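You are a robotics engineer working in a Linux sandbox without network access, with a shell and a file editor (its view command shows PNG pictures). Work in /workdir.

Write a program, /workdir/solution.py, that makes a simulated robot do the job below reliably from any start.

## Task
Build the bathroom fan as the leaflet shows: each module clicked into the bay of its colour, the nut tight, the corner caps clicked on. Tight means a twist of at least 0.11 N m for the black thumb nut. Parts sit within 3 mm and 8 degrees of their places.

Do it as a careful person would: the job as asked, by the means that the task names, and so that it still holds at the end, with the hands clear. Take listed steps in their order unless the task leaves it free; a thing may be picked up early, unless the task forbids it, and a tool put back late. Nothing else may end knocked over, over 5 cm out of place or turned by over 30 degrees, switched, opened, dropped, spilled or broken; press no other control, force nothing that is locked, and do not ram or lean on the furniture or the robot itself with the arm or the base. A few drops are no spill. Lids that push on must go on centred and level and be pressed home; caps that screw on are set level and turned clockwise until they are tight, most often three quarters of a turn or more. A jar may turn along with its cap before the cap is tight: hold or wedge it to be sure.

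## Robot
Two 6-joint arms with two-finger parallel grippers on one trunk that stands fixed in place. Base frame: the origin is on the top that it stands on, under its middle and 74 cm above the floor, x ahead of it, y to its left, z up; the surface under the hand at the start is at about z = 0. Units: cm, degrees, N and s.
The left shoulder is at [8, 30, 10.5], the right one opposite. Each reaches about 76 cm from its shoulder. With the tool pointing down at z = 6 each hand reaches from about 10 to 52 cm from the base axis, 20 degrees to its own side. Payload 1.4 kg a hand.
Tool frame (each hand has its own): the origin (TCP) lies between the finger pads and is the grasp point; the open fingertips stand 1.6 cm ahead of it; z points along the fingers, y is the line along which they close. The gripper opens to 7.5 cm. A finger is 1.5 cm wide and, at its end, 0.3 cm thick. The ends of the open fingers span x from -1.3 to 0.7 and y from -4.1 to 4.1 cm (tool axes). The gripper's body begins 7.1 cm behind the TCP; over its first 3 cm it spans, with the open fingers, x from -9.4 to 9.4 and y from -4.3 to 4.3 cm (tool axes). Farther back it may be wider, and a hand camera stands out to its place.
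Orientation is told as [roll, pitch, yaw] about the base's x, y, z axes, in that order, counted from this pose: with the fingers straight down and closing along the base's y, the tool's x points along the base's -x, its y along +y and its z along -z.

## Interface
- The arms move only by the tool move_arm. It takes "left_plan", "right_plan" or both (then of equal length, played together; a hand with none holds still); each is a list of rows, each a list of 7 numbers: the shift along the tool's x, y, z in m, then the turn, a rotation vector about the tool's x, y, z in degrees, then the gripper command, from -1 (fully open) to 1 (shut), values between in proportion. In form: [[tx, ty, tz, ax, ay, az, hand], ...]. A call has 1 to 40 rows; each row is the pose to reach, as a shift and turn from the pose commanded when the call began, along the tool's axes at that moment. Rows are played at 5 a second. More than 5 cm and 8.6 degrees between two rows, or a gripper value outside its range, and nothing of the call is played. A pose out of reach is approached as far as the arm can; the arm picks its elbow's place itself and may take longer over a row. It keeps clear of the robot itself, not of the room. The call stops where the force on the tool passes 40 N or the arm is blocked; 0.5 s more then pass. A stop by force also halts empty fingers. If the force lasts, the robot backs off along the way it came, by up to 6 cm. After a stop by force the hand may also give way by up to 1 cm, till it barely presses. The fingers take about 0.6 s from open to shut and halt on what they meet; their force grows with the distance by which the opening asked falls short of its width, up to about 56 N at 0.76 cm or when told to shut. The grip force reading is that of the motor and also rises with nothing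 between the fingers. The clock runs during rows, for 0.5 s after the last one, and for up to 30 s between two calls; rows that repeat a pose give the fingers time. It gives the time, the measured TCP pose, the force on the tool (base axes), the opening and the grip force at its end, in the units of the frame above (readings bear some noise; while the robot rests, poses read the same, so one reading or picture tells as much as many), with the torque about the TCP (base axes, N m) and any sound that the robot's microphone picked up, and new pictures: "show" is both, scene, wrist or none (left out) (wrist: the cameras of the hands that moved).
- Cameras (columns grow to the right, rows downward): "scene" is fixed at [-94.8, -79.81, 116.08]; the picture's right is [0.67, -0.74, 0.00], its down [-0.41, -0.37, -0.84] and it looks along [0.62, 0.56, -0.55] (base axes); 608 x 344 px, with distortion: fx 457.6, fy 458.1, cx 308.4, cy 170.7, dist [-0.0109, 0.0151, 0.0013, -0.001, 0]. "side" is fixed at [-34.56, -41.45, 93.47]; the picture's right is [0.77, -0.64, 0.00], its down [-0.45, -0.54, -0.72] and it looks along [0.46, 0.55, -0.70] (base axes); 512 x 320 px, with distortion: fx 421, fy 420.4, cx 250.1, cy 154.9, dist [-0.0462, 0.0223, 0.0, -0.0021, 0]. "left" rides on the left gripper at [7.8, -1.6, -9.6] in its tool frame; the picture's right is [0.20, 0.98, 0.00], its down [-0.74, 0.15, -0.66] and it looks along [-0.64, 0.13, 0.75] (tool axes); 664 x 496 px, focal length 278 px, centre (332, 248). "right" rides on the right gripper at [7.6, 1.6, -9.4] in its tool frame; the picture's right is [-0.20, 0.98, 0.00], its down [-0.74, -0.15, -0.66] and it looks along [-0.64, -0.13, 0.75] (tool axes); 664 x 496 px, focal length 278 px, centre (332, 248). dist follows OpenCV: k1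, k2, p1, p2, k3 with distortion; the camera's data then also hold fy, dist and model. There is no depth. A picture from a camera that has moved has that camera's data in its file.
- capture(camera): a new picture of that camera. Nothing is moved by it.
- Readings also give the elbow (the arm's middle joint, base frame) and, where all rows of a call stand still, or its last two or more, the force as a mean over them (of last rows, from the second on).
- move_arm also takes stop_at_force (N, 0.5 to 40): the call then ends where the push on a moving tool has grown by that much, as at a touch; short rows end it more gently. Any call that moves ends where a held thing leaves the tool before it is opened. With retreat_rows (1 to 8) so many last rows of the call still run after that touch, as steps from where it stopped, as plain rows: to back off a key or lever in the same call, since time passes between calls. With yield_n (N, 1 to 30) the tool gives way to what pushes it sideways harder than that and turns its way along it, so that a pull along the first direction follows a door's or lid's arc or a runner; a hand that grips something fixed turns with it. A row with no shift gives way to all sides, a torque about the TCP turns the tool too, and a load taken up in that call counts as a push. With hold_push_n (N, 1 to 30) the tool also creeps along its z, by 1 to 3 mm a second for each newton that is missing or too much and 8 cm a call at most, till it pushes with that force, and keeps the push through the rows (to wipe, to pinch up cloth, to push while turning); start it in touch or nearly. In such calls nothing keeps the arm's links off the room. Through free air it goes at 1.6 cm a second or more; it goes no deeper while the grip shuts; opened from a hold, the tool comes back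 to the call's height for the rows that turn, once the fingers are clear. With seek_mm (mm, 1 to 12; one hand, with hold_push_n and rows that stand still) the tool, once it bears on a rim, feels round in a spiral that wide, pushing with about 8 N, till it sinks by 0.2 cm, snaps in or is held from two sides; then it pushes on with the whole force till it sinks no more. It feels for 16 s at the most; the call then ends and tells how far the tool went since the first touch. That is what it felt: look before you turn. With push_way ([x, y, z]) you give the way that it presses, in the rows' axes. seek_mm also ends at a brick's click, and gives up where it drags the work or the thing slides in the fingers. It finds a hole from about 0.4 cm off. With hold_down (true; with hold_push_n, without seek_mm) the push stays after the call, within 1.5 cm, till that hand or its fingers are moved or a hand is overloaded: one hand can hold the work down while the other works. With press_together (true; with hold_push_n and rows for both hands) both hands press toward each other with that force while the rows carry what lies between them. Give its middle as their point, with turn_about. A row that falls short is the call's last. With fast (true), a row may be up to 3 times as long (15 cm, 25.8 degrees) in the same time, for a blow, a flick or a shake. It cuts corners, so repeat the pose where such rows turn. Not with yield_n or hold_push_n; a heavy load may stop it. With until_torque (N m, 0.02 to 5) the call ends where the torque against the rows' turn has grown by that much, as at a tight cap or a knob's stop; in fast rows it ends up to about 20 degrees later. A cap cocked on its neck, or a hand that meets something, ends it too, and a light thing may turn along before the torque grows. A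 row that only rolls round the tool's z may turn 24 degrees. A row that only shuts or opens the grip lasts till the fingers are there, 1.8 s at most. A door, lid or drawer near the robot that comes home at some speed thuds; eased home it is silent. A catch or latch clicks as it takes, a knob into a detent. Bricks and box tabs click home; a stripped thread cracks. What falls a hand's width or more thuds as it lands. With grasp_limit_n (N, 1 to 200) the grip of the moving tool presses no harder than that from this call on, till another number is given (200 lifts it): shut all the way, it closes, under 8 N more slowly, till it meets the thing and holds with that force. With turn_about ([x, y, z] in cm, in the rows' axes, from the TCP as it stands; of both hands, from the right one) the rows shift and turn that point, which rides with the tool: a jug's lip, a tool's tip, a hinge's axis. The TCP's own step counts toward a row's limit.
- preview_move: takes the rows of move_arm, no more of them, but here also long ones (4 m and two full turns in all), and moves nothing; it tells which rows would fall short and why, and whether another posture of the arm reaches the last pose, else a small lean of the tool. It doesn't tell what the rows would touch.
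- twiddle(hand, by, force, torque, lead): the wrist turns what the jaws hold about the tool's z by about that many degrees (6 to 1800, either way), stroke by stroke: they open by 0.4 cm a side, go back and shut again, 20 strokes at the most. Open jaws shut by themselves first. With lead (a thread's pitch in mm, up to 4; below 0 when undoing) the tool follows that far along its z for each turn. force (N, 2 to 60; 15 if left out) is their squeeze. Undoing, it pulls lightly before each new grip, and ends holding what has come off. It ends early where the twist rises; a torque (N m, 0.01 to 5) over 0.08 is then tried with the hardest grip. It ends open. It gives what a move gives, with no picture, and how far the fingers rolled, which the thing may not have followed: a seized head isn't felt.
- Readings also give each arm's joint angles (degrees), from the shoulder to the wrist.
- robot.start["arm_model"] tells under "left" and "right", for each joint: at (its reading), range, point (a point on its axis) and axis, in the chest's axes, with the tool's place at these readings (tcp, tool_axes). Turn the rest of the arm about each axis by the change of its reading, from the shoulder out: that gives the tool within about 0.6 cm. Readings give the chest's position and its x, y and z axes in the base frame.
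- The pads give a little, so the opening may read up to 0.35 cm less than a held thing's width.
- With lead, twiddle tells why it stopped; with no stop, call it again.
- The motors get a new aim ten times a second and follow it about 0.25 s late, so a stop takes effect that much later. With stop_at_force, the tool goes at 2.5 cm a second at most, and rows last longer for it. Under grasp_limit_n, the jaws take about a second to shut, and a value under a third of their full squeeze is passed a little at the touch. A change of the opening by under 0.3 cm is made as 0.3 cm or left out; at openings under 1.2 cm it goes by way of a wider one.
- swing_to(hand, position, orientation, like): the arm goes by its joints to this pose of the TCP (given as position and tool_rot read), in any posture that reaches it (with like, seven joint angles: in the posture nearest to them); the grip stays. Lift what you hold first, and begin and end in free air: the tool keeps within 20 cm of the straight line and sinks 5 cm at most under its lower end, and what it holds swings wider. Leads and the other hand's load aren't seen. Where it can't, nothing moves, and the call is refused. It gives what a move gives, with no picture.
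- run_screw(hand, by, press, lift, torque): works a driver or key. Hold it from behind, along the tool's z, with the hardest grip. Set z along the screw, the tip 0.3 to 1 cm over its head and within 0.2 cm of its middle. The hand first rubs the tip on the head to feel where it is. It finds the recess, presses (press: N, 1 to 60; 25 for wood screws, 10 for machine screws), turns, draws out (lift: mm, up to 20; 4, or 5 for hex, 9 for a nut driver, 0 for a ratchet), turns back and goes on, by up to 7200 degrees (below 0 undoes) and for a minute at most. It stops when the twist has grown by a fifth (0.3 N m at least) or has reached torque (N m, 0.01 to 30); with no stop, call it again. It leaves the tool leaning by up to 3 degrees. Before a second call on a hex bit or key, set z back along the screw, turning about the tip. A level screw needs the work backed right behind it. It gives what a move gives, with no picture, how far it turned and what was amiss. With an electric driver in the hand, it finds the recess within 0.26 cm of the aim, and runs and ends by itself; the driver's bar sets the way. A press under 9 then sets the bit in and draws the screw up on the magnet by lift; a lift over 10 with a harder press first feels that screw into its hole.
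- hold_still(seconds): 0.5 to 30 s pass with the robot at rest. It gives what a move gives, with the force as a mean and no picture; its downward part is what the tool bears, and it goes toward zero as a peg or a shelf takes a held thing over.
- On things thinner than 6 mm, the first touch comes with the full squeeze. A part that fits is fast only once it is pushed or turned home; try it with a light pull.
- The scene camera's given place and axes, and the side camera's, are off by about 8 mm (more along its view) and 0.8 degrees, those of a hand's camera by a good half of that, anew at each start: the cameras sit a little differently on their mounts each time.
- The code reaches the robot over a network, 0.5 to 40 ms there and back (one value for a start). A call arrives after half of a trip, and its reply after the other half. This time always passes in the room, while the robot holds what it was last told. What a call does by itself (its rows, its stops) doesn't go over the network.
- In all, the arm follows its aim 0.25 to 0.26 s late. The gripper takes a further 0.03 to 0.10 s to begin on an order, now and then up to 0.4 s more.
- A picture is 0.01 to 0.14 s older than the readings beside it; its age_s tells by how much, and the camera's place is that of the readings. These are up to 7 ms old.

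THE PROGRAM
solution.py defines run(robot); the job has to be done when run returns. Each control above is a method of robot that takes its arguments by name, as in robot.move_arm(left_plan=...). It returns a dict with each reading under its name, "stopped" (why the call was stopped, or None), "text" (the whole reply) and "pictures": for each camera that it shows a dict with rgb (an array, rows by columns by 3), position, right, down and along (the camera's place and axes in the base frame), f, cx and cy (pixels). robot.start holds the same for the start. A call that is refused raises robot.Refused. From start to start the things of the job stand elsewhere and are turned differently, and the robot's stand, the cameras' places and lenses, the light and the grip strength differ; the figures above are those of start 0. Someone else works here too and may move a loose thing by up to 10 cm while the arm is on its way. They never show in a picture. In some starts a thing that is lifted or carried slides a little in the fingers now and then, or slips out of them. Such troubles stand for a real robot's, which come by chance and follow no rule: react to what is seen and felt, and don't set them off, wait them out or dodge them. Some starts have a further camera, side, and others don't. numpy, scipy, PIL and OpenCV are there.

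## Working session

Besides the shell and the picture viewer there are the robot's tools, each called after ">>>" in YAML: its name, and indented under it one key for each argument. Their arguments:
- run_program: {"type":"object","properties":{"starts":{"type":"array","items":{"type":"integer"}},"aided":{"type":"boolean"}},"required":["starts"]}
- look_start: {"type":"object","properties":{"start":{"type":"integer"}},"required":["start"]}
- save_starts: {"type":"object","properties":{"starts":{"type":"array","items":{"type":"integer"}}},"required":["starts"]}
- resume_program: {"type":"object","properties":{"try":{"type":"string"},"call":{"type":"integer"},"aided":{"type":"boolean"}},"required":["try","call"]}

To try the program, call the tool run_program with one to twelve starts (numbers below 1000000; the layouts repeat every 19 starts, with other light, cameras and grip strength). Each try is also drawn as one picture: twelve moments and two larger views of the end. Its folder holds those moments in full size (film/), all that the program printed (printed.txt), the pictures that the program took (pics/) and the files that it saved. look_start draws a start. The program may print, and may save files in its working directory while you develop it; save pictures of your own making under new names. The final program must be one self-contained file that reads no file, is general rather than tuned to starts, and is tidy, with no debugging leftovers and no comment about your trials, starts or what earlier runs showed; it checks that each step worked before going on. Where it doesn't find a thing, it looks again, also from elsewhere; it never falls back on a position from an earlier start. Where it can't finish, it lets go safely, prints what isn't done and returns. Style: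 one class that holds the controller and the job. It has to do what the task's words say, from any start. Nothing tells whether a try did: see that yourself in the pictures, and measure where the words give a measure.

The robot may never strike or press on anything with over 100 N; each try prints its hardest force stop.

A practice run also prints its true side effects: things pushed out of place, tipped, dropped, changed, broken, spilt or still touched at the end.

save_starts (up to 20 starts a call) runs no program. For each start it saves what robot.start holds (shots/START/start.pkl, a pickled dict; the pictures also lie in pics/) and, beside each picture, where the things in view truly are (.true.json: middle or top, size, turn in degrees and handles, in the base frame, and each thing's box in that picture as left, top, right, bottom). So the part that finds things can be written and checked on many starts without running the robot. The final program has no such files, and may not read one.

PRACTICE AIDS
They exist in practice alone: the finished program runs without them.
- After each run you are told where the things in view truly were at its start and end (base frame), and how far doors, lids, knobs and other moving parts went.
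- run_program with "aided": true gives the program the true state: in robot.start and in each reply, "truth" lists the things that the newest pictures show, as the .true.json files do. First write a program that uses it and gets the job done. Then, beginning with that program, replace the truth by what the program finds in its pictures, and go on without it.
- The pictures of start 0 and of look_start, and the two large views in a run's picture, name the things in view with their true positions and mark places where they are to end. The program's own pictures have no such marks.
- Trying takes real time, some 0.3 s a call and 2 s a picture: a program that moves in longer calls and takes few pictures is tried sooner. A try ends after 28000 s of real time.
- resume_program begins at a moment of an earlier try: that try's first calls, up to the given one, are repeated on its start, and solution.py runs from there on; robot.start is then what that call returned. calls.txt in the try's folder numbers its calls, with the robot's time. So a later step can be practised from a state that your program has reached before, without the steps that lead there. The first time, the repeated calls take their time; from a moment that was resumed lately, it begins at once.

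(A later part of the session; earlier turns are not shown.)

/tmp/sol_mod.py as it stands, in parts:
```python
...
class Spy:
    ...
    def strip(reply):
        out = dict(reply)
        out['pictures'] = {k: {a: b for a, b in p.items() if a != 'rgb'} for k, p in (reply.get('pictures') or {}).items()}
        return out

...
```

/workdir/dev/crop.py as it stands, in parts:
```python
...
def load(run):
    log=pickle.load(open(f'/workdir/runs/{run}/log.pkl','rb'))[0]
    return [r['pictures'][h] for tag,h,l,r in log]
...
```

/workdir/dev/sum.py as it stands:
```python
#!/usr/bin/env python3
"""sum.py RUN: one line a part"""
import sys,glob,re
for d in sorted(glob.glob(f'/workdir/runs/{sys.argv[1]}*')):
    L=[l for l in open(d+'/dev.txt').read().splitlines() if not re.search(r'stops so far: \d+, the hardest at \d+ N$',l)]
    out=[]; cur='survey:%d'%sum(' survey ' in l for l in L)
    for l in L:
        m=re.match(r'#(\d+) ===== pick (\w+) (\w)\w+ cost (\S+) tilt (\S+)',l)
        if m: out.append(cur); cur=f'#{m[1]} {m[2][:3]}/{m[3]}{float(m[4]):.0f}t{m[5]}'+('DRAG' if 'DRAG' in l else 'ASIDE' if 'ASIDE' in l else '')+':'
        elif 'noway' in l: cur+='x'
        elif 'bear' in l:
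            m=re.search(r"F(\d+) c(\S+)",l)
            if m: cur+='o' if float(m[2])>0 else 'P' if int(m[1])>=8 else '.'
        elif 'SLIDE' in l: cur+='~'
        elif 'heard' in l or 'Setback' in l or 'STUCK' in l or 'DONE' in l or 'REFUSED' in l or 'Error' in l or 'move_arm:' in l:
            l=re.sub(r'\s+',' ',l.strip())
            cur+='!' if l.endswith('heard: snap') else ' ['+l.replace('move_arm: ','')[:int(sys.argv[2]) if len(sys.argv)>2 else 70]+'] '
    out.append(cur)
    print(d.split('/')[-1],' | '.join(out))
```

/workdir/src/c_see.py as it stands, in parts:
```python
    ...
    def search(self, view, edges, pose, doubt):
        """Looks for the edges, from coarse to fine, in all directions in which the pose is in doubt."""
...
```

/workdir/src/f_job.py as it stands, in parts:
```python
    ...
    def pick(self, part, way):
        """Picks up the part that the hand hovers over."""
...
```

>>> run_program:
  starts: [136,135,131,137,138,139,140,141,142,143,144,145]
  aided: false

```text
start 136: the program ran to its end; ended at 1247 s after 634 calls; force stops 0; side effects: none; picture: runs/040_start136/film.png
truly, at the start (base frame, cm): grey impeller middle [23.3, 57.9, 1.2], turned 55.0 degrees; fan grille middle [40.6, 49.0, 1.9], turned -6.0 degrees; green timer module middle [23.8, 8.9, 0.9], turned 21.0 degrees; orange terminal block middle [38.2, 4.2, 0.9], turned 93.0 degrees; black capacitor middle [42.5, 18.5, 0.9], turned -95.0 degrees; blue damp sensor middle [21.4, 1.0, 0.9], turned 27.0 degrees; black thumb nut middle [37.1, 11.7, 0.7], turned 70.0 degrees; grey corner cap middle [39.8, -12.5, 0.7], turned 24.0 degrees; grey corner cap middle [38.7, 22.6, 0.7], turned 89.0 degrees; grey corner cap middle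 [36.4, -8.7, 0.7], turned 159.0 degrees; grey corner cap middle [27.3, -6.8, 0.7], turned 41.0 degrees; fan carton middle [52.0, -26.9, 8.5], turned -99.0 degrees; fan housing middle [26.5, 25.0, 5.9], turned -90.0 degrees; leaflet middle [62.0, 27.1, 13.3], turned -90.0 degrees
truly, at the end (base frame, cm): grey impeller middle [26.4, 25.1, 6.7], turned -10.0 degrees; fan grille middle [26.5, 25.1, 9.5], turned -90.0 degrees; green timer module middle [32.6, 25.0, 8.3], turned 89.0 degrees; black capacitor middle [26.5, 31.2, 8.3], turned 89.0 degrees; blue damp sensor middle [26.5, 18.9, 8.3], turned 90.0 degrees; grey corner cap middle [33.1, 18.4, 10.5], turned -7.0 degrees; grey corner cap middle [33.1, 31.6, 10.5], turned -111.0 degrees; grey corner cap middle [19.9, 18.4, 10.5], turned 70.0 degrees; fan carton middle [52.0, -26.9, 8.5], turned -99.0 degrees; fan housing middle [26.5, 25.0, 5.9], turned -90.0 degrees
DONE t=1247

start 135: the program ran to its end; ended at 1214 s after 639 calls; force stops 0; side effects: none; picture: runs/040_start135/film.png
truly, at the start (base frame, cm): fan motor middle [15.8, 53.5, 3.6], turned -52.0 degrees; grey impeller middle [31.3, 62.2, 1.2], turned 151.0 degrees; fan grille middle [31.7, 46.1, 1.9], turned -92.0 degrees; green timer module middle [12.1, 13.5, 0.9], turned -39.0 degrees; orange terminal block middle [22.6, -14.6, 0.9], turned 123.0 degrees; black capacitor middle [28.3, 8.7, 0.9], turned 29.0 degrees; blue damp sensor middle [37.8, -8.2, 0.9], turned -156.0 degrees; black thumb nut middle [20.9, 0.3, 0.7], turned 5.0 degrees; grey corner cap middle [41.8, 23.7, 0.7], turned 30.0 degrees; grey corner cap middle [33.7, 13.4, 0.7], turned -75.0 degrees; grey corner cap middle [12.3,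 26.0, 0.7], turned -25.0 degrees; grey corner cap middle [37.7, 11.3, 0.7], turned -82.0 degrees; fan carton middle [52.0, -27.0, 8.5], turned -99.0 degrees; fan housing middle [26.5, 25.0, 5.9], turned -90.0 degrees; leaflet middle [56.8, 24.8, 13.3], turned -87.0 degrees
truly, at the end (base frame, cm): fan motor middle [26.5, 25.0, 5.4], turned 88.0 degrees; grey impeller middle [26.5, 24.9, 6.7], turned 118.0 degrees; fan grille middle [26.5, 25.0, 9.5], turned 180.0 degrees; green timer module middle [32.6, 25.0, 8.3], turned -90.0 degrees; orange terminal block middle [20.3, 25.0, 8.3], turned 91.0 degrees; black capacitor middle [26.5, 31.1, 8.3], turned 89.0 degrees; blue damp sensor middle [26.4, 18.8, 8.3], turned 90.0 degrees; black thumb nut middle [26.5, 25.0, 8.6], turned 32.0 degrees; grey corner cap middle [33.0, 18.4, 10.5], turned 90.0 degrees; grey corner cap middle [19.8, 18.4, 10.5], turned 165.0 degrees; grey corner cap middle [33.1, 31.6, 10.5], turned -177.0 degrees; grey corner cap middle [19.9, 31.6, 10.5], turned 34.0 degrees; fan carton middle [52.0, -27.0, 8.5], turned -99.0 degrees; fan housing middle [26.5, 25.0, 5.9], turned -90.0 degrees
DONE t=1214

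start 131: the program ran to its end; ended at 1403 s after 710 calls; force stops 0; side effects: none; picture: runs/040_start131/film.png
truly, at the start (base frame, cm): fan motor middle [13.7, 46.5, 3.6], turned -21.0 degrees; grey impeller middle [20.7, 66.9, 1.2], turned 53.0 degrees; fan grille middle [27.0, 48.5, 1.9], turned -89.0 degrees; green timer module middle [19.7, -12.7, 0.9], turned -13.0 degrees; orange terminal block middle [15.5, 4.8, 0.9], turned 5.0 degrees; black capacitor middle [11.6, 23.3, 0.9], turned 16.0 degrees; blue damp sensor middle [41.7, 24.6, 0.9], turned 9.0 degrees; black thumb nut middle [25.1, -12.7, 0.7], turned 14.0 degrees; grey corner cap middle [31.2, -10.6, 0.7], turned -51.0 degrees; grey corner cap middle [41.6, 34.5, 0.7], turned -1.0 degrees; grey corner cap middle [42.2, 20.5, 0.7], turned -157.0 degrees; grey corner cap middle [24.7, 5.5, 0.7], turned -63.0 degrees; fan carton middle [52.0, -27.0, 8.5], turned -99.0 degrees; fan housing middle [26.5, 25.0, 5.9], turned -90.0 degrees; leaflet middle [58.8, 29.6, 13.3], turned -100.0 degrees
truly, at the end (base frame, cm): fan motor middle [26.4, 24.9, 5.4], turned -92.0 degrees; grey impeller middle [26.3, 24.9, 6.7], turned -40.0 degrees; fan grille middle [26.5, 24.9, 9.5], turned -180.0 degrees; green timer module middle [32.6, 25.0, 8.3], turned -90.0 degrees; grey corner cap middle [33.0, 31.6, 10.5], turned 10.0 degrees; grey corner cap middle [33.1, 18.4, 10.5], turned -31.0 degrees; grey corner cap middle [19.9, 18.3, 10.5], turned -97.0 degrees; fan carton middle [52.0, -27.0, 8.5], turned -99.0 degrees; fan housing middle [26.4, 24.9, 5.9], turned -90.0 degrees
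DONE t=1403

start 137: the program ran to its end; ended at 1466 s after 696 calls; force stops 0; side effects: none; picture: runs/040_start137/film.png
truly, at the start (base frame, cm): fan motor middle [26.0, 62.7, 3.6], turned 150.0 degrees; grey impeller middle [14.8, 56.6, 1.2], turned -118.0 degrees; fan grille middle [37.6, 46.5, 1.9], turned 48.0 degrees; green timer module middle [13.4, 21.5, 0.9], turned 39.0 degrees; orange terminal block middle [13.5, -13.2, 0.9], turned 91.0 degrees; black capacitor middle [14.9, 12.2, 0.9], turned -15.0 degrees; blue damp sensor middle [6.0, 10.8, 0.9], turned 47.0 degrees; black thumb nut middle [22.9, 11.7, 0.7], turned 54.0 degrees; grey corner cap middle [44.5, 23.6, 0.7], turned 56.0 degrees; grey corner cap middle [39.8, 26.8, 0.7], turned 14.0 degrees; grey corner cap middle [35.9, 8.6, 0.7], turned 48.0 degrees; grey corner cap middle [29.4, 2.6, 0.7], turned 77.0 degrees; fan carton middle [52.0, -27.0, 8.5], turned -99.0 degrees; fan housing middle [26.5, 25.0, 5.9], turned -90.0 degrees; leaflet middle [61.2, 23.3, 13.3], turned -89.0 degrees
truly, at the end (base frame, cm): fan motor middle [26.5, 24.9, 5.4], turned 88.0 degrees; grey impeller middle [26.6, 24.9, 6.7], turned 147.0 degrees; fan grille middle [26.5, 24.9, 9.5], turned 0.0 degrees; green timer module middle [32.7, 24.9, 8.3], turned 90.0 degrees; orange terminal block middle [20.4, 25.0, 8.3], turned 90.0 degrees; blue damp sensor middle [26.5, 18.8, 8.3], turned 89.0 degrees; grey corner cap middle [33.1, 18.3, 10.5], turned 145.0 degrees; grey corner cap middle [33.1, 31.5, 10.5], turned -107.0 degrees; grey corner cap middle [19.9, 18.4, 10.5], turned 48.0 degrees; grey corner cap middle [19.9, 31.6, 10.5], turned 139.0 degrees; fan carton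 middle [52.0, -27.0, 8.5], turned -99.0 degrees; fan housing middle [26.5, 24.9, 5.9], turned -90.0 degrees
DONE t=1466

start 138: the program ran to its end; ended at 1226 s after 632 calls; force stops 0; side effects: none; picture: runs/040_start138/film.png
truly, at the start (base frame, cm): fan motor middle [41.9, 17.9, 3.6], turned -4.0 degrees; grey impeller middle [58.2, 11.9, 1.2], turned 118.0 degrees; fan grille middle [57.7, -9.8, 1.9], turned 106.0 degrees; green timer module middle [21.4, 14.5, 0.9], turned 44.0 degrees; orange terminal block middle [29.8, -16.4, 0.9], turned -96.0 degrees; black capacitor middle [48.3, 5.0, 0.9], turned 67.0 degrees; blue damp sensor middle [4.5, 12.6, 0.9], turned -131.0 degrees; black thumb nut middle [11.8, 11.8, 0.7], turned 9.0 degrees; grey corner cap middle [4.3, -8.2, 0.7], turned -164.0 degrees; grey corner cap middle [40.2, -9.0, 0.7], turned 107.0 degrees; grey corner cap middle [21.6, 1.4, 0.7], turned -103.0 degrees; grey corner cap middle [16.2, 24.3, 0.7], turned -117.0 degrees; leaflet middle [37.3, -34.8, 13.3], turned -178.0 degrees; fan housing middle [35.0, 3.5, 5.9], turned 180.0 degrees
truly, at the end (base frame, cm): fan motor middle [34.9, 3.5, 5.4], turned -2.0 degrees; grey impeller middle [34.9, 3.4, 6.7], turned 112.0 degrees; fan grille middle [34.9, 3.5, 9.5], turned 180.0 degrees; green timer module middle [34.9, -2.7, 8.3], turned -1.0 degrees; orange terminal block middle [34.9, 9.6, 8.3], turned 0.0 degrees; black capacitor middle [41.1, 3.5, 8.3], turned 180.0 degrees; blue damp sensor middle [28.8, 3.5, 8.3], turned -180.0 degrees; black thumb nut middle [34.9, 3.5, 8.6], turned 125.0 degrees; grey corner cap middle [41.5, -3.1, 10.5], turned -109.0 degrees; grey corner cap middle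 [28.3, 10.1, 10.5], turned -43.0 degrees; grey corner cap middle [41.5, 10.1, 10.5], turned -42.0 degrees; grey corner cap middle [28.3, -3.1, 10.5], turned -57.0 degrees; leaflet middle [37.3, -34.8, 13.3], turned -178.0 degrees; fan housing middle [34.9, 3.5, 5.9], turned 180.0 degrees
DONE t=1226

start 139: the program ran to its end; ended at 1259 s after 640 calls; force stops 0; side effects: none; picture: runs/040_start139/film.png
truly, at the start (base frame, cm): fan motor middle [47.3, 57.0, 3.6], turned 3.0 degrees; grey impeller middle [13.0, 69.6, 1.2], turned 15.0 degrees; fan grille middle [31.4, 45.9, 1.9], turned -108.0 degrees; green timer module middle [27.2, 4.3, 0.9], turned 170.0 degrees; orange terminal block middle [40.2, -2.4, 0.9], turned -52.0 degrees; black capacitor middle [18.6, 2.9, 0.9], turned 69.0 degrees; blue damp sensor middle [28.9, -10.1, 0.9], turned -138.0 degrees; black thumb nut middle [23.0, 8.9, 0.7], turned -37.0 degrees; grey corner cap middle [33.5, 4.6, 0.7], turned 16.0 degrees; grey corner cap middle [40.1, 12.6, 0.7], turned -71.0 degrees; grey corner cap middle [33.3, -3.7, 0.7], turned -104.0 degrees; grey corner cap middle [13.8, 7.8, 0.7], turned -6.0 degrees; fan carton middle [52.0, -27.0, 8.5], turned -99.0 degrees; fan housing middle [26.5, 25.0, 5.9], turned -90.0 degrees; leaflet middle [57.2, 15.4, 13.3], turned -90.0 degrees
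truly, at the end (base frame, cm): grey impeller middle [26.5, 25.0, 6.7], turned -107.0 degrees; fan grille middle [26.5, 24.9, 9.5], turned 180.0 degrees; green timer module middle [32.7, 25.0, 8.3], turned 89.0 degrees; black capacitor middle [26.5, 31.1, 8.3], turned 90.0 degrees; grey corner cap middle [33.1, 18.4, 10.5], turned 17.0 degrees; grey corner cap middle [33.1, 31.6, 10.5], turned 79.0 degrees; grey corner cap middle [19.9, 18.4, 10.5], turned -42.0 degrees; fan carton middle [52.0, -27.0, 8.5], turned -99.0 degrees; fan housing middle [26.5, 25.0, 5.9], turned -90.0 degrees
DONE t=1259

start 140: the program ran to its end; ended at 1230 s after 626 calls; force stops 0; side effects: none; picture: runs/040_start140/film.png
truly, at the start (base frame, cm): fan motor middle [35.2, 63.9, 3.6], turned -55.0 degrees; grey impeller middle [14.5, 46.1, 1.2], turned -47.0 degrees; fan grille middle [36.1, 49.4, 1.9], turned -84.0 degrees; green timer module middle [37.9, 1.4, 0.9], turned 71.0 degrees; orange terminal block middle [43.2, 32.0, 0.9], turned -102.0 degrees; black capacitor middle [20.8, 4.0, 0.9], turned -171.0 degrees; blue damp sensor middle [24.0, 10.1, 0.9], turned -104.0 degrees; black thumb nut middle [28.4, 3.2, 0.7], turned 28.0 degrees; grey corner cap middle [38.7, -4.2, 0.7], turned 158.0 degrees; grey corner cap middle [34.7, 37.5, 0.7], turned 168.0 degrees; grey corner cap middle [34.0, -1.2, 0.7], turned 93.0 degrees; grey corner cap middle [25.2, -5.8, 0.7], turned 129.0 degrees; fan carton middle [52.0, -27.0, 8.5], turned -99.0 degrees; fan housing middle [26.5, 25.0, 5.9], turned -90.0 degrees; leaflet middle [57.3, 36.7, 13.3], turned -87.0 degrees
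truly, at the end (base frame, cm): fan motor middle [26.5, 24.9, 5.4], turned 88.0 degrees; grey impeller middle [26.6, 25.0, 6.7], turned -138.0 degrees; fan grille middle [26.6, 25.0, 9.5], turned 180.0 degrees; green timer module middle [32.7, 25.0, 8.3], turned 91.0 degrees; blue damp sensor middle [26.5, 18.8, 8.3], turned -90.0 degrees; grey corner cap middle [19.9, 18.4, 10.5], turned -148.0 degrees; grey corner cap middle [33.1, 18.4, 10.5], turned 48.0 degrees; grey corner cap middle [33.1, 31.6, 10.5], turned 160.0 degrees; fan carton middle [52.0, -27.0, 8.5], turned -99.0 degrees; fan housing middle [26.5, 25.0, 5.9], turned -90.0 degrees
DONE t=1230

start 141: the program ran to its end; ended at 802 s after 252 calls; force stops 0; side effects: none; picture: runs/040_start141/film.png
truly, at the start (base frame, cm): fan motor middle [15.5, 53.2, 3.6], turned 58.0 degrees; grey impeller middle [22.5, 66.1, 1.2], turned -78.0 degrees; fan grille middle [33.5, 46.5, 1.9], turned -90.0 degrees; green timer module middle [42.2, 30.1, 0.9], turned 152.0 degrees; orange terminal block middle [42.7, 16.1, 0.9], turned -64.0 degrees; black capacitor middle [25.3, 8.0, 0.9], turned 14.0 degrees; blue damp sensor middle [35.0, 9.6, 0.9], turned 173.0 degrees; black thumb nut middle [42.0, 10.0, 0.7], turned -92.0 degrees; grey corner cap middle [40.8, -1.5, 0.7], turned -143.0 degrees; grey corner cap middle [45.2, -1.3, 0.7], turned 90.0 degrees; grey corner cap middle [2.4, 13.4, 0.7], turned -78.0 degrees; grey corner cap middle [28.0, -4.1, 0.7], turned 32.0 degrees; fan carton middle [52.0, -27.0, 8.5], turned -99.0 degrees; fan housing middle [26.5, 25.0, 5.9], turned -90.0 degrees; leaflet middle [56.5, 24.6, 13.3], turned -92.0 degrees
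truly, at the end (base frame, cm): fan motor middle [12.8, 55.2, 2.1], turned 20.0 degrees; grey impeller middle [22.5, 66.1, 1.2], turned -78.0 degrees; green timer module middle [42.2, 30.1, 0.9], turned 152.0 degrees; orange terminal block middle [42.7, 16.1, 0.9], turned -64.0 degrees; black capacitor middle [25.3, 8.0, 0.9], turned 14.0 degrees; blue damp sensor middle [35.0, 9.6, 0.9], turned 173.0 degrees; black thumb nut middle [42.0, 10.0, 0.7], turned -92.0 degrees; grey corner cap middle [40.8, -1.5, 0.7], turned -143.0 degrees; grey corner cap middle [45.2, -1.3, 0.7], turned 90.0 degrees; grey corner cap middle [2.4, 13.4, 0.7], turned -78.0 degrees; grey corner cap middle [28.0, -4.1, 0.7], turned 32.0 degrees; fan carton middle [52.0, -27.0, 8.5], turned -99.0 degrees; fan housing middle [26.5, 25.0, 5.9], turned -90.0 degrees
STUCK

start 142: the program ran to its end; ended at 1168 s after 613 calls; force stops 0; side effects: none; picture: runs/040_start142/film.png
truly, at the start (base frame, cm): fan motor middle [53.2, -36.2, 3.6], turned 152.0 degrees; grey impeller middle [55.3, -62.8, 1.2], turned 67.0 degrees; fan grille middle [33.2, -52.5, 1.9], turned -43.0 degrees; green timer module middle [20.8, -13.2, 0.9], turned 178.0 degrees; orange terminal block middle [39.0, -17.7, 0.9], turned 36.0 degrees; black capacitor middle [33.0, -16.5, 0.9], turned -42.0 degrees; blue damp sensor middle [12.4, -20.8, 0.9], turned 22.0 degrees; black thumb nut middle [12.4, -34.4, 0.7], turned -91.0 degrees; grey corner cap middle [26.3, -14.8, 0.7], turned -145.0 degrees; grey corner cap middle [14.8, -15.0, 0.7], turned 142.0 degrees; grey corner cap middle [24.4, -9.1, 0.7], turned -22.0 degrees; grey corner cap middle [29.5, -6.7, 0.7], turned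 128.0 degrees; leaflet middle [1.3, -53.2, 13.3], turned 134.0 degrees; fan housing middle [27.2, -29.3, 5.9], turned 135.0 degrees
truly, at the end (base frame, cm): fan motor middle [27.2, -29.4, 5.4], turned 133.0 degrees; grey impeller middle [27.3, -29.5, 6.7], turned 139.0 degrees; fan grille middle [27.3, -29.3, 9.5], turned -45.0 degrees; blue damp sensor middle [22.9, -25.0, 8.3], turned -45.0 degrees; grey corner cap middle [27.2, -20.0, 10.5], turned -131.0 degrees; grey corner cap middle [17.9, -29.4, 10.5], turned 66.0 degrees; grey corner cap middle [36.6, -29.4, 10.5], turned -68.0 degrees; grey corner cap middle [27.2, -38.7, 10.5], turned 51.0 degrees; leaflet middle [1.3, -53.2, 13.3], turned 134.0 degrees; fan housing middle [27.2, -29.4, 5.9], turned 135.0 degrees
DONE t=1168

start 143: the program ran to its end; ended at 1216 s after 634 calls; force stops 0; side effects: none; picture: runs/040_start143/film.png
truly, at the start (base frame, cm): fan motor middle [40.5, 26.4, 3.6], turned 70.0 degrees; grey impeller middle [12.8, 59.6, 1.2], turned 46.0 degrees; fan grille middle [32.7, 46.1, 1.9], turned -119.0 degrees; green timer module middle [39.3, 16.7, 0.9], turned 51.0 degrees; orange terminal block middle [38.3, -0.9, 0.9], turned 36.0 degrees; black capacitor middle [29.2, 9.8, 0.9], turned -111.0 degrees; blue damp sensor middle [20.2, 5.6, 0.9], turned -122.0 degrees; black thumb nut middle [35.7, 11.6, 0.7], turned -165.0 degrees; grey corner cap middle [11.0, 4.5, 0.7], turned 154.0 degrees; grey corner cap middle [19.9, -14.5, 0.7], turned 101.0 degrees; grey corner cap middle [43.5, -10.2, 0.7], turned 68.0 degrees; grey corner cap middle [48.1, 6.0, 0.7], turned 162.0 degrees; fan carton middle [52.0, -27.0, 8.5], turned -99.0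 degrees; fan housing middle [26.5, 25.0, 5.9], turned -90.0 degrees; leaflet middle [62.0, 34.1, 13.3], turned -88.0 degrees
truly, at the end (base frame, cm): fan motor middle [26.5, 24.9, 5.4], turned -92.0 degrees; grey impeller middle [26.4, 25.0, 6.7], turned -50.0 degrees; fan grille middle [26.5, 24.9, 9.5], turned 180.0 degrees; green timer module middle [32.7, 24.9, 8.3], turned -90.0 degrees; grey corner cap middle [33.1, 31.5, 10.5], turned -109.0 degrees; grey corner cap middle [19.9, 18.4, 10.5], turned 127.0 degrees; grey corner cap middle [33.1, 18.3, 10.5], turned -105.0 degrees; fan carton middle [52.0, -27.0, 8.5], turned -99.0 degrees; fan housing middle [26.5, 25.0, 5.9], turned -90.0 degrees
DONE t=1216

start 144: the program ran to its end; ended at 1442 s after 672 calls; force stops 0; side effects: none; picture: runs/040_start144/film.png
truly, at the start (base frame, cm): fan motor middle [44.3, 19.3, 3.6], turned 59.0 degrees; grey impeller middle [51.2, 16.6, 1.2], turned -158.0 degrees; fan grille middle [58.8, -4.8, 1.9], turned -170.0 degrees; green timer module middle [37.4, 16.4, 0.9], turned -43.0 degrees; orange terminal block middle [8.0, -2.8, 0.9], turned -108.0 degrees; black capacitor middle [30.8, -10.1, 0.9], turned 7.0 degrees; blue damp sensor middle [1.9, 9.3, 0.9], turned 100.0 degrees; black thumb nut middle [23.6, 21.2, 0.7], turned 52.0 degrees; grey corner cap middle [41.4, -11.0, 0.7], turned 165.0 degrees; grey corner cap middle [16.9, -17.2, 0.7], turned 131.0 degrees; grey corner cap middle [15.8, 19.8, 0.7], turned 139.0 degrees; fan housing middle [35.0, 3.5, 5.9], turned -180.0 degrees
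truly, at the end (base frame, cm): fan motor middle [34.9, 3.5, 5.4], turned -2.0 degrees; grey impeller middle [34.9, 3.7, 6.7], turned -79.0 degrees; fan grille middle [35.0, 3.6, 9.5], turned -180.0 degrees; green timer module middle [35.0, -2.6, 8.3], turned -1.0 degrees; orange terminal block middle [35.0, 9.7, 8.3], turned 0.0 degrees; black capacitor middle [41.1, 3.6, 8.3], turned 0.0 degrees; blue damp sensor middle [28.8, 3.6, 8.3], turned 180.0 degrees; grey corner cap middle [28.4, 10.2, 10.5], turned 15.0 degrees; grey corner cap middle [41.6, -3.0, 10.5], turned 162.0 degrees; grey corner cap middle [28.4, -3.0, 10.5], turned 65.0 degrees; grey corner cap middle [41.6, 10.2, 10.5], turned -97.0 degrees; fan housing middle [35.0, 3.6, 5.9], turned -180.0 degrees
DONE t=1442

start 145: the program ran to its end; ended at 1212 s after 609 calls; force stops 0; side effects: none; picture: runs/040_start145/film.png
truly, at the start (base frame, cm): fan motor middle [2.7, 43.3, 3.6], turned 60.0 degrees; grey impeller middle [21.3, 65.5, 1.2], turned -146.0 degrees; fan grille middle [33.5, 47.1, 1.9], turned -91.0 degrees; green timer module middle [27.9, 3.3, 0.9], turned -4.0 degrees; orange terminal block middle [29.6, -2.6, 0.9], turned -132.0 degrees; black capacitor middle [40.7, 28.9, 0.9], turned 172.0 degrees; blue damp sensor middle [28.9, 7.8, 0.9], turned -152.0 degrees; black thumb nut middle [40.3, 22.5, 0.7], turned 67.0 degrees; grey corner cap middle [36.6, 11.5, 0.7], turned 163.0 degrees; grey corner cap middle [39.3, 4.9, 0.7], turned -27.0 degrees; grey corner cap middle [21.1, -3.3, 0.7], turned 113.0 degrees; grey corner cap middle [35.7, -2.0, 0.7], turned 62.0 degrees; fan carton middle [52.1, -26.8, 8.5], turned -99.0 degrees;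 fan housing middle [26.5, 25.0, 5.9], turned -90.0 degrees; leaflet middle [57.4, 26.8, 13.3], turned -85.0 degrees
truly, at the end (base frame, cm): fan motor middle [26.5, 25.0, 5.4], turned -92.0 degrees; grey impeller middle [26.5, 24.9, 6.7], turned 118.0 degrees; fan grille middle [26.6, 25.0, 9.5], turned 180.0 degrees; green timer module middle [32.7, 25.0, 8.3], turned -92.0 degrees; blue damp sensor middle [26.5, 18.8, 8.3], turned -91.0 degrees; grey corner cap middle [33.1, 18.4, 10.5], turned -107.0 degrees; grey corner cap middle [19.9, 18.4, 10.5], turned -26.0 degrees; grey corner cap middle [33.1, 31.5, 10.5], turned 142.0 degrees; fan carton middle [52.1, -26.8, 8.5], turned -99.0 degrees; fan housing middle [26.5, 25.0, 5.9], turned -90.0 degrees
DONE t=1212
```

```bash
cd /workdir; python3 dev/sum.py 040 150 | cut -c1-200 | head -70; grep -v " q[01]\.[0-9]* n\| q0.00\|twist 0" runs/040_start141/dev.txt | grep -v survey | head -50 | cut -c1-220
```

```text
040_start131 survey:30 | #42 mot/l3t10:.o.P | #64 imp/l0t0:.o...P | #88 nut/l1t0:..P | #416 blu/l3t0: [#426 heard: thud | stopped in row 6 (left hand): the held thing left the tool; the commanded pose
040_start135 survey:15 | #42 mot/l3t10:..P | #64 imp/l0t0:....P | #86 nut/l0t0:..P | #411 blu/l3t10: [Setback: the blue part isn't where it was]  | #416 blu/l2t0:...PPPPP!P | #450 bla/l0t0:...P!P | #4
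040_start136 survey:12 | #35 mot/l3t10:..P | #54 imp/l3t5:.o...P | #76 nut/l0t0:..oP | #404 blu/l0t0:..o.PPPP! | #429 bla/l3t0:..oo.P!P | #455 ora/l2t0:...PPPPP!P | #488 gre/l2t0:..oPP!P | #512 gri/l2
040_start137 survey:38 | #85 mot/l3t10:.o.P | #107 imp/l0t0:....P | #128 nut/l0t0:..oo.oo.P | #466 blu/l1t0:..o.PP!P | #490 bla/l0t0:...P!P | #514 ora/l2t0:..ooP!P | #540 gre/l1t0DRAG: | #567 gre/l20t
040_start138 survey:18 | #34 mot/l2t10:..P | #54 imp/l4t25: [Setback: the impeller part isn't where it was]  | #59 imp/l2t10:...P | #81 nut/l1t0:..P | #408 blu/l1t0:..o.PP!P | #432 bla/l6t15:..P!P | #
040_start139 survey:16 | #36 mot/l3t10:.o.P | #58 imp/l2t0:....P | #81 nut/l0t0:...P | #409 blu/l1t5:..oo.PP!P | #435 bla/l0t0:...P!P | #457 ora/l4t5:...PP!P | #483 gre/l1t0:...PP!P | #508 gri/l0t0:.o
040_start140 survey:10 | #30 mot/l3t10:..P | #54 imp/l0t0:....P | #76 nut/l0t0:.~.P | #405 blu/l1t0:..oo.PP!P | #430 bla/l0t0:..o.P!P | #457 ora/l6t0:..ooP!P | #486 gre/l2t0:..oPP!P | #511 gri/l0t0:.o
040_start141 survey:94 | #40 mot/l2t10: [#50 heard: thud | stopped in row 8 (left hand): the held thing left the tool; the commanded pose is now the measured one]  [Setback: the arm was stopped on its
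040_start142 survey:12 | #34 mot/r2t10:~...P | #56 imp/r7t30:....P | #77 nut/r2t22DRAG: | #95 nut/r2t5:..P | #422 blu/r2t0:...PP!P | #445 bla/r3t15:..o.P!P | #468 ora/r1t0:..PP!P | #490 gre/r2t5:..P!P
040_start143 survey:17 | #42 mot/l3t10:..P | #62 imp/l2t0:....P | #83 nut/l0t0:..ooP | #412 blu/l0t0:..o.PP!P | #435 bla/l0t0:...P!P | #457 ora/l1t0:...P!P | #479 gre/l2t0:..o.PP!P | #506 gri/l0t0:.o.
040_start144 survey:24 [#1 swing_to: heard: thud]  | #44 mot/l3t10:.oo.oo.oo.oo.oo.P | #88 imp/l2t10:...P | #107 nut/l1t5:..ooP | #453 blu/r2t5: [Setback: the blue part isn't where it was]  | #460 blu
040_start145 survey:10 | #29 mot/l5t10:.o.P | #51 imp/l0t0:....P | #72 nut/l2t0:..oo.oo.oo.P | #413 blu/l0t0:..o.PP!P | #438 bla/l3t0:...P!P | #461 ora/l1t0:...P!P | #484 gre/l1t0:..oo.PP!P | #510 gri
#40 ===== pick motor left cost 2.5 tilt 10 w 5.7 t=107 [15.93 53.47] -> [26.55 25.19  1.8 ]
  #50 move_arm: heard: thud | stopped in row 8 (left hand): the held thing left the tool; the commanded pose is now the measured one
Setback: the arm was stopped on its way
Stopped: the motor part wasn't found
Not done: motor, impeller, nut, blue, black, orange, green, grille, cap, cap, cap, cap
STUCK
```

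View /workdir/runs/040_start141/film.png

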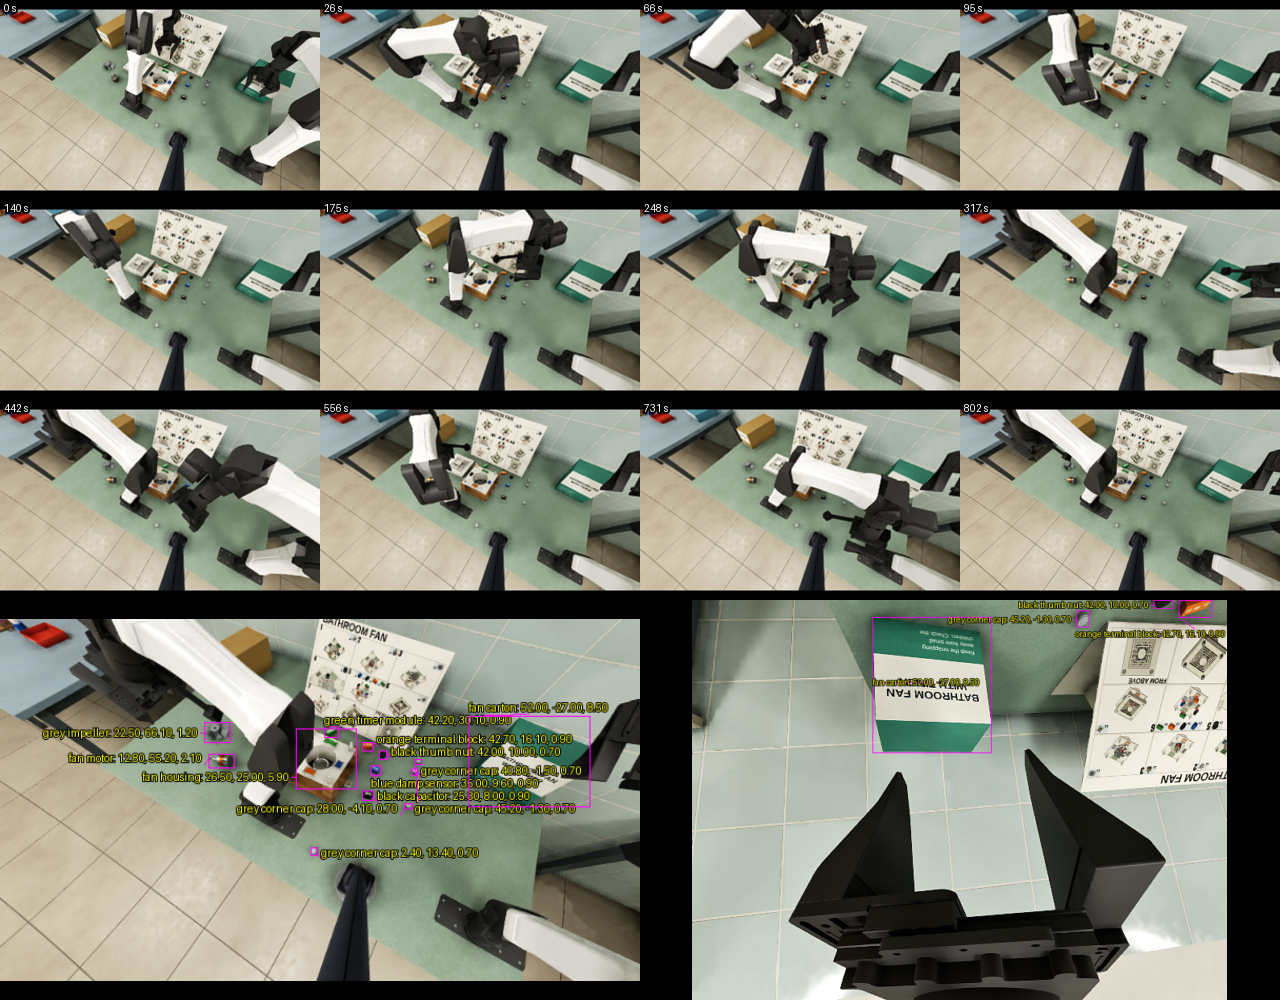

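```bash
cd /workdir; python3 - <<'EOF'
import glob,re,pickle,os
seen=set(); allstarts=set()
for d in sorted(glob.glob('runs/0[234]*_start*')):
    f=d+'/dev.txt' if os.path.exists(d+'/dev.txt') else d+'/printed.txt'
    if not os.path.exists(f): continue
    L=open(f).read().splitlines(); kind=None; allstarts.add(d.split('start')[1])
    for i,l in enumerate(L):
        if '===== pick' in l: kind=l.split()[3]; pick=l
        if 'left the tool' in l or "isn't held" in l:
            n=re.search(r'#(\d+)',l); pos=''
            if n and os.path.exists(d+'/log.pkl'):
                log=pickle.load(open(d+'/log.pkl','rb')); r=log[int(n[1])]; a='left' if 'left_plan' in r[1] else 'right'; pos=(r[2][a+'_position'],len(r[1][a+'_plan']),r[2]['clock'])
            nxt=next((x for x in L[i+1:] if '===== pick' in x or 'Stopped' in x),'')
            print(d[5:],kind,l.strip()[:60],pos,'|',pick[pick.find('t='):][:28],'->',nxt[nxt.find('pick'):][:70] if 'pick' in nxt else nxt)
print(len(allstarts))
EOF
grep -c SLIDE runs/0[34]*/dev.txt | grep -v ":0" | tr '\n' ' '
```

```text
020_start0 black Setback: the black part isn't held as it should be  | t=912 [10.46  6.07] -> [25.0 -> 
020_start0 black Setback: the black part isn't held as it should be  | t=912 [10.46  6.07] -> [25.0 -> 
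020_start0 black Setback: the black part isn't held as it should be  | t=912 [10.46  6.07] -> [25.0 -> 
020_start0 black Setback: the black part isn't held as it should be  | t=912 [10.46  6.07] -> [25.0 -> 
020_start0 black Setback: the black part isn't held as it should be  | t=912 [10.46  6.07] -> [25.0 -> 
020_start0 black Setback: the black part isn't held as it should be  | t=912 [10.46  6.07] -> [25.0 -> 
020_start0 black Setback: the black part isn't held as it should be  | t=912 [10.46  6.07] -> [25.0 -> 
020_start0 black Setback: the black part isn't held as it should be  | t=912 [10.46  6.07] -> [25.0 -> 
021_start0 motor #62 move_arm: stopped in row 4 (left hand): the held thing l ([14.7, 44.17, 6.83], 4, 91.7) | t=80 [14.06 43.24] -> [25.14 -> pick motor left cost 2.1 tilt 0 w 4.1 t=98 [14.01 43.04] -> [25.14 25.
021_start0 motor Setback: the motor part isn't held as it should be  | t=80 [14.06 43.24] -> [25.14 -> pick motor left cost 2.1 tilt 0 w 4.1 t=98 [14.01 43.04] -> [25.14 25.
022_start5 black Setback: the black part isn't held as it should be  | t=772 [48.52  4.83] -> [41.2 -> 
022_start5 black Setback: the black part isn't held as it should be  | t=772 [48.52  4.83] -> [41.2 -> 
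022_start5 black Setback: the black part isn't held as it should be  | t=772 [48.52  4.83] -> [41.2 -> 
022_start5 black Setback: the black part isn't held as it should be  | t=772 [48.52  4.83] -> [41.2 -> 
022_start5 black Setback: the black part isn't held as it should be  | t=772 [48.52  4.83] -> [41.2 -> 
022_start5 black Setback: the black part isn't held as it should be  | t=772 [48.52  4.83] -> [41.2 -> 
022_start5 black Setback: the black part isn't held as it should be  | t=772 [48.52  4.83] -> [41.2 -> 
035_start105 green #515 move_arm: heard: thud | stopped in row 7 (left hand): t ([37.3, 17.7, 16.22], 21, 923.0) | t=907 [39.33 16.66] -> [32.7 -> pick green left cost 2.4 tilt 5 w 5.8 t=931 [39.8  16.57] -> [32.73 24
035_start107 motor #94 move_arm: stopped in row 4 (left hand): the held thing l ([5.81, 57.38, 7.7], 4, 271.6) | t=257 [ 5.77 56.61] -> [26.6 -> pick motor left cost 2.1 tilt 10 w 5.7 t=280 [ 6.12 55.65] -> [26.62 2
035_start107 motor Setback: the motor part isn't held as it should be  | t=257 [ 5.77 56.61] -> [26.6 -> pick motor left cost 2.1 tilt 10 w 5.7 t=280 [ 6.12 55.65] -> [26.62 2
039_start136 motor #303 move_arm: heard: thud | stopped in row 19 (left hand):  ([26.23, 35.16, 35.65], 19, 1018.0) | t=993 [ 6.47 56.7 ] -> [25.2 -> Stopped: the motor part wasn't found
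040_start131 blue #426 move_arm: heard: thud | stopped in row 6 (left hand): t ([39.08, 22.19, 16.17], 19, 765.6) | t=750 [41.83 24.6 ] -> [26.6 -> pick blue left cost 8.4 tilt 5 w 3.4 t=773 [38.68 19.14] -> [26.6  18.
040_start141 motor #50 move_arm: heard: thud | stopped in row 8 (left hand): th ([20.32, 49.6, 16.09], 17, 125.0) | t=107 [15.93 53.47] -> [26.5 -> Stopped: the motor part wasn't found
66
runs/032_start1/dev.txt:2 runs/032_start2/dev.txt:1 runs/032_start3/dev.txt:2 runs/032_start9/dev.txt:2 runs/033_start10/dev.txt:3 runs/033_start11/dev.txt:4 runs/033_start15/dev.txt:1 runs/033_start7/dev.txt:4 runs/034_start12/dev.txt:1 runs/034_start13/dev.txt:1 runs/034_start18/dev.txt:4 runs/035_start110/dev.txt:1 runs/037_start101/dev.txt:1 runs/039_start131/dev.txt:1 runs/039_start135/dev.txt:1 runs/039_start136/dev.txt:2 runs/040_start140/dev.txt:1 runs/040_start142/dev.txt:1 runs/040_start144/dev.txt:1 
```

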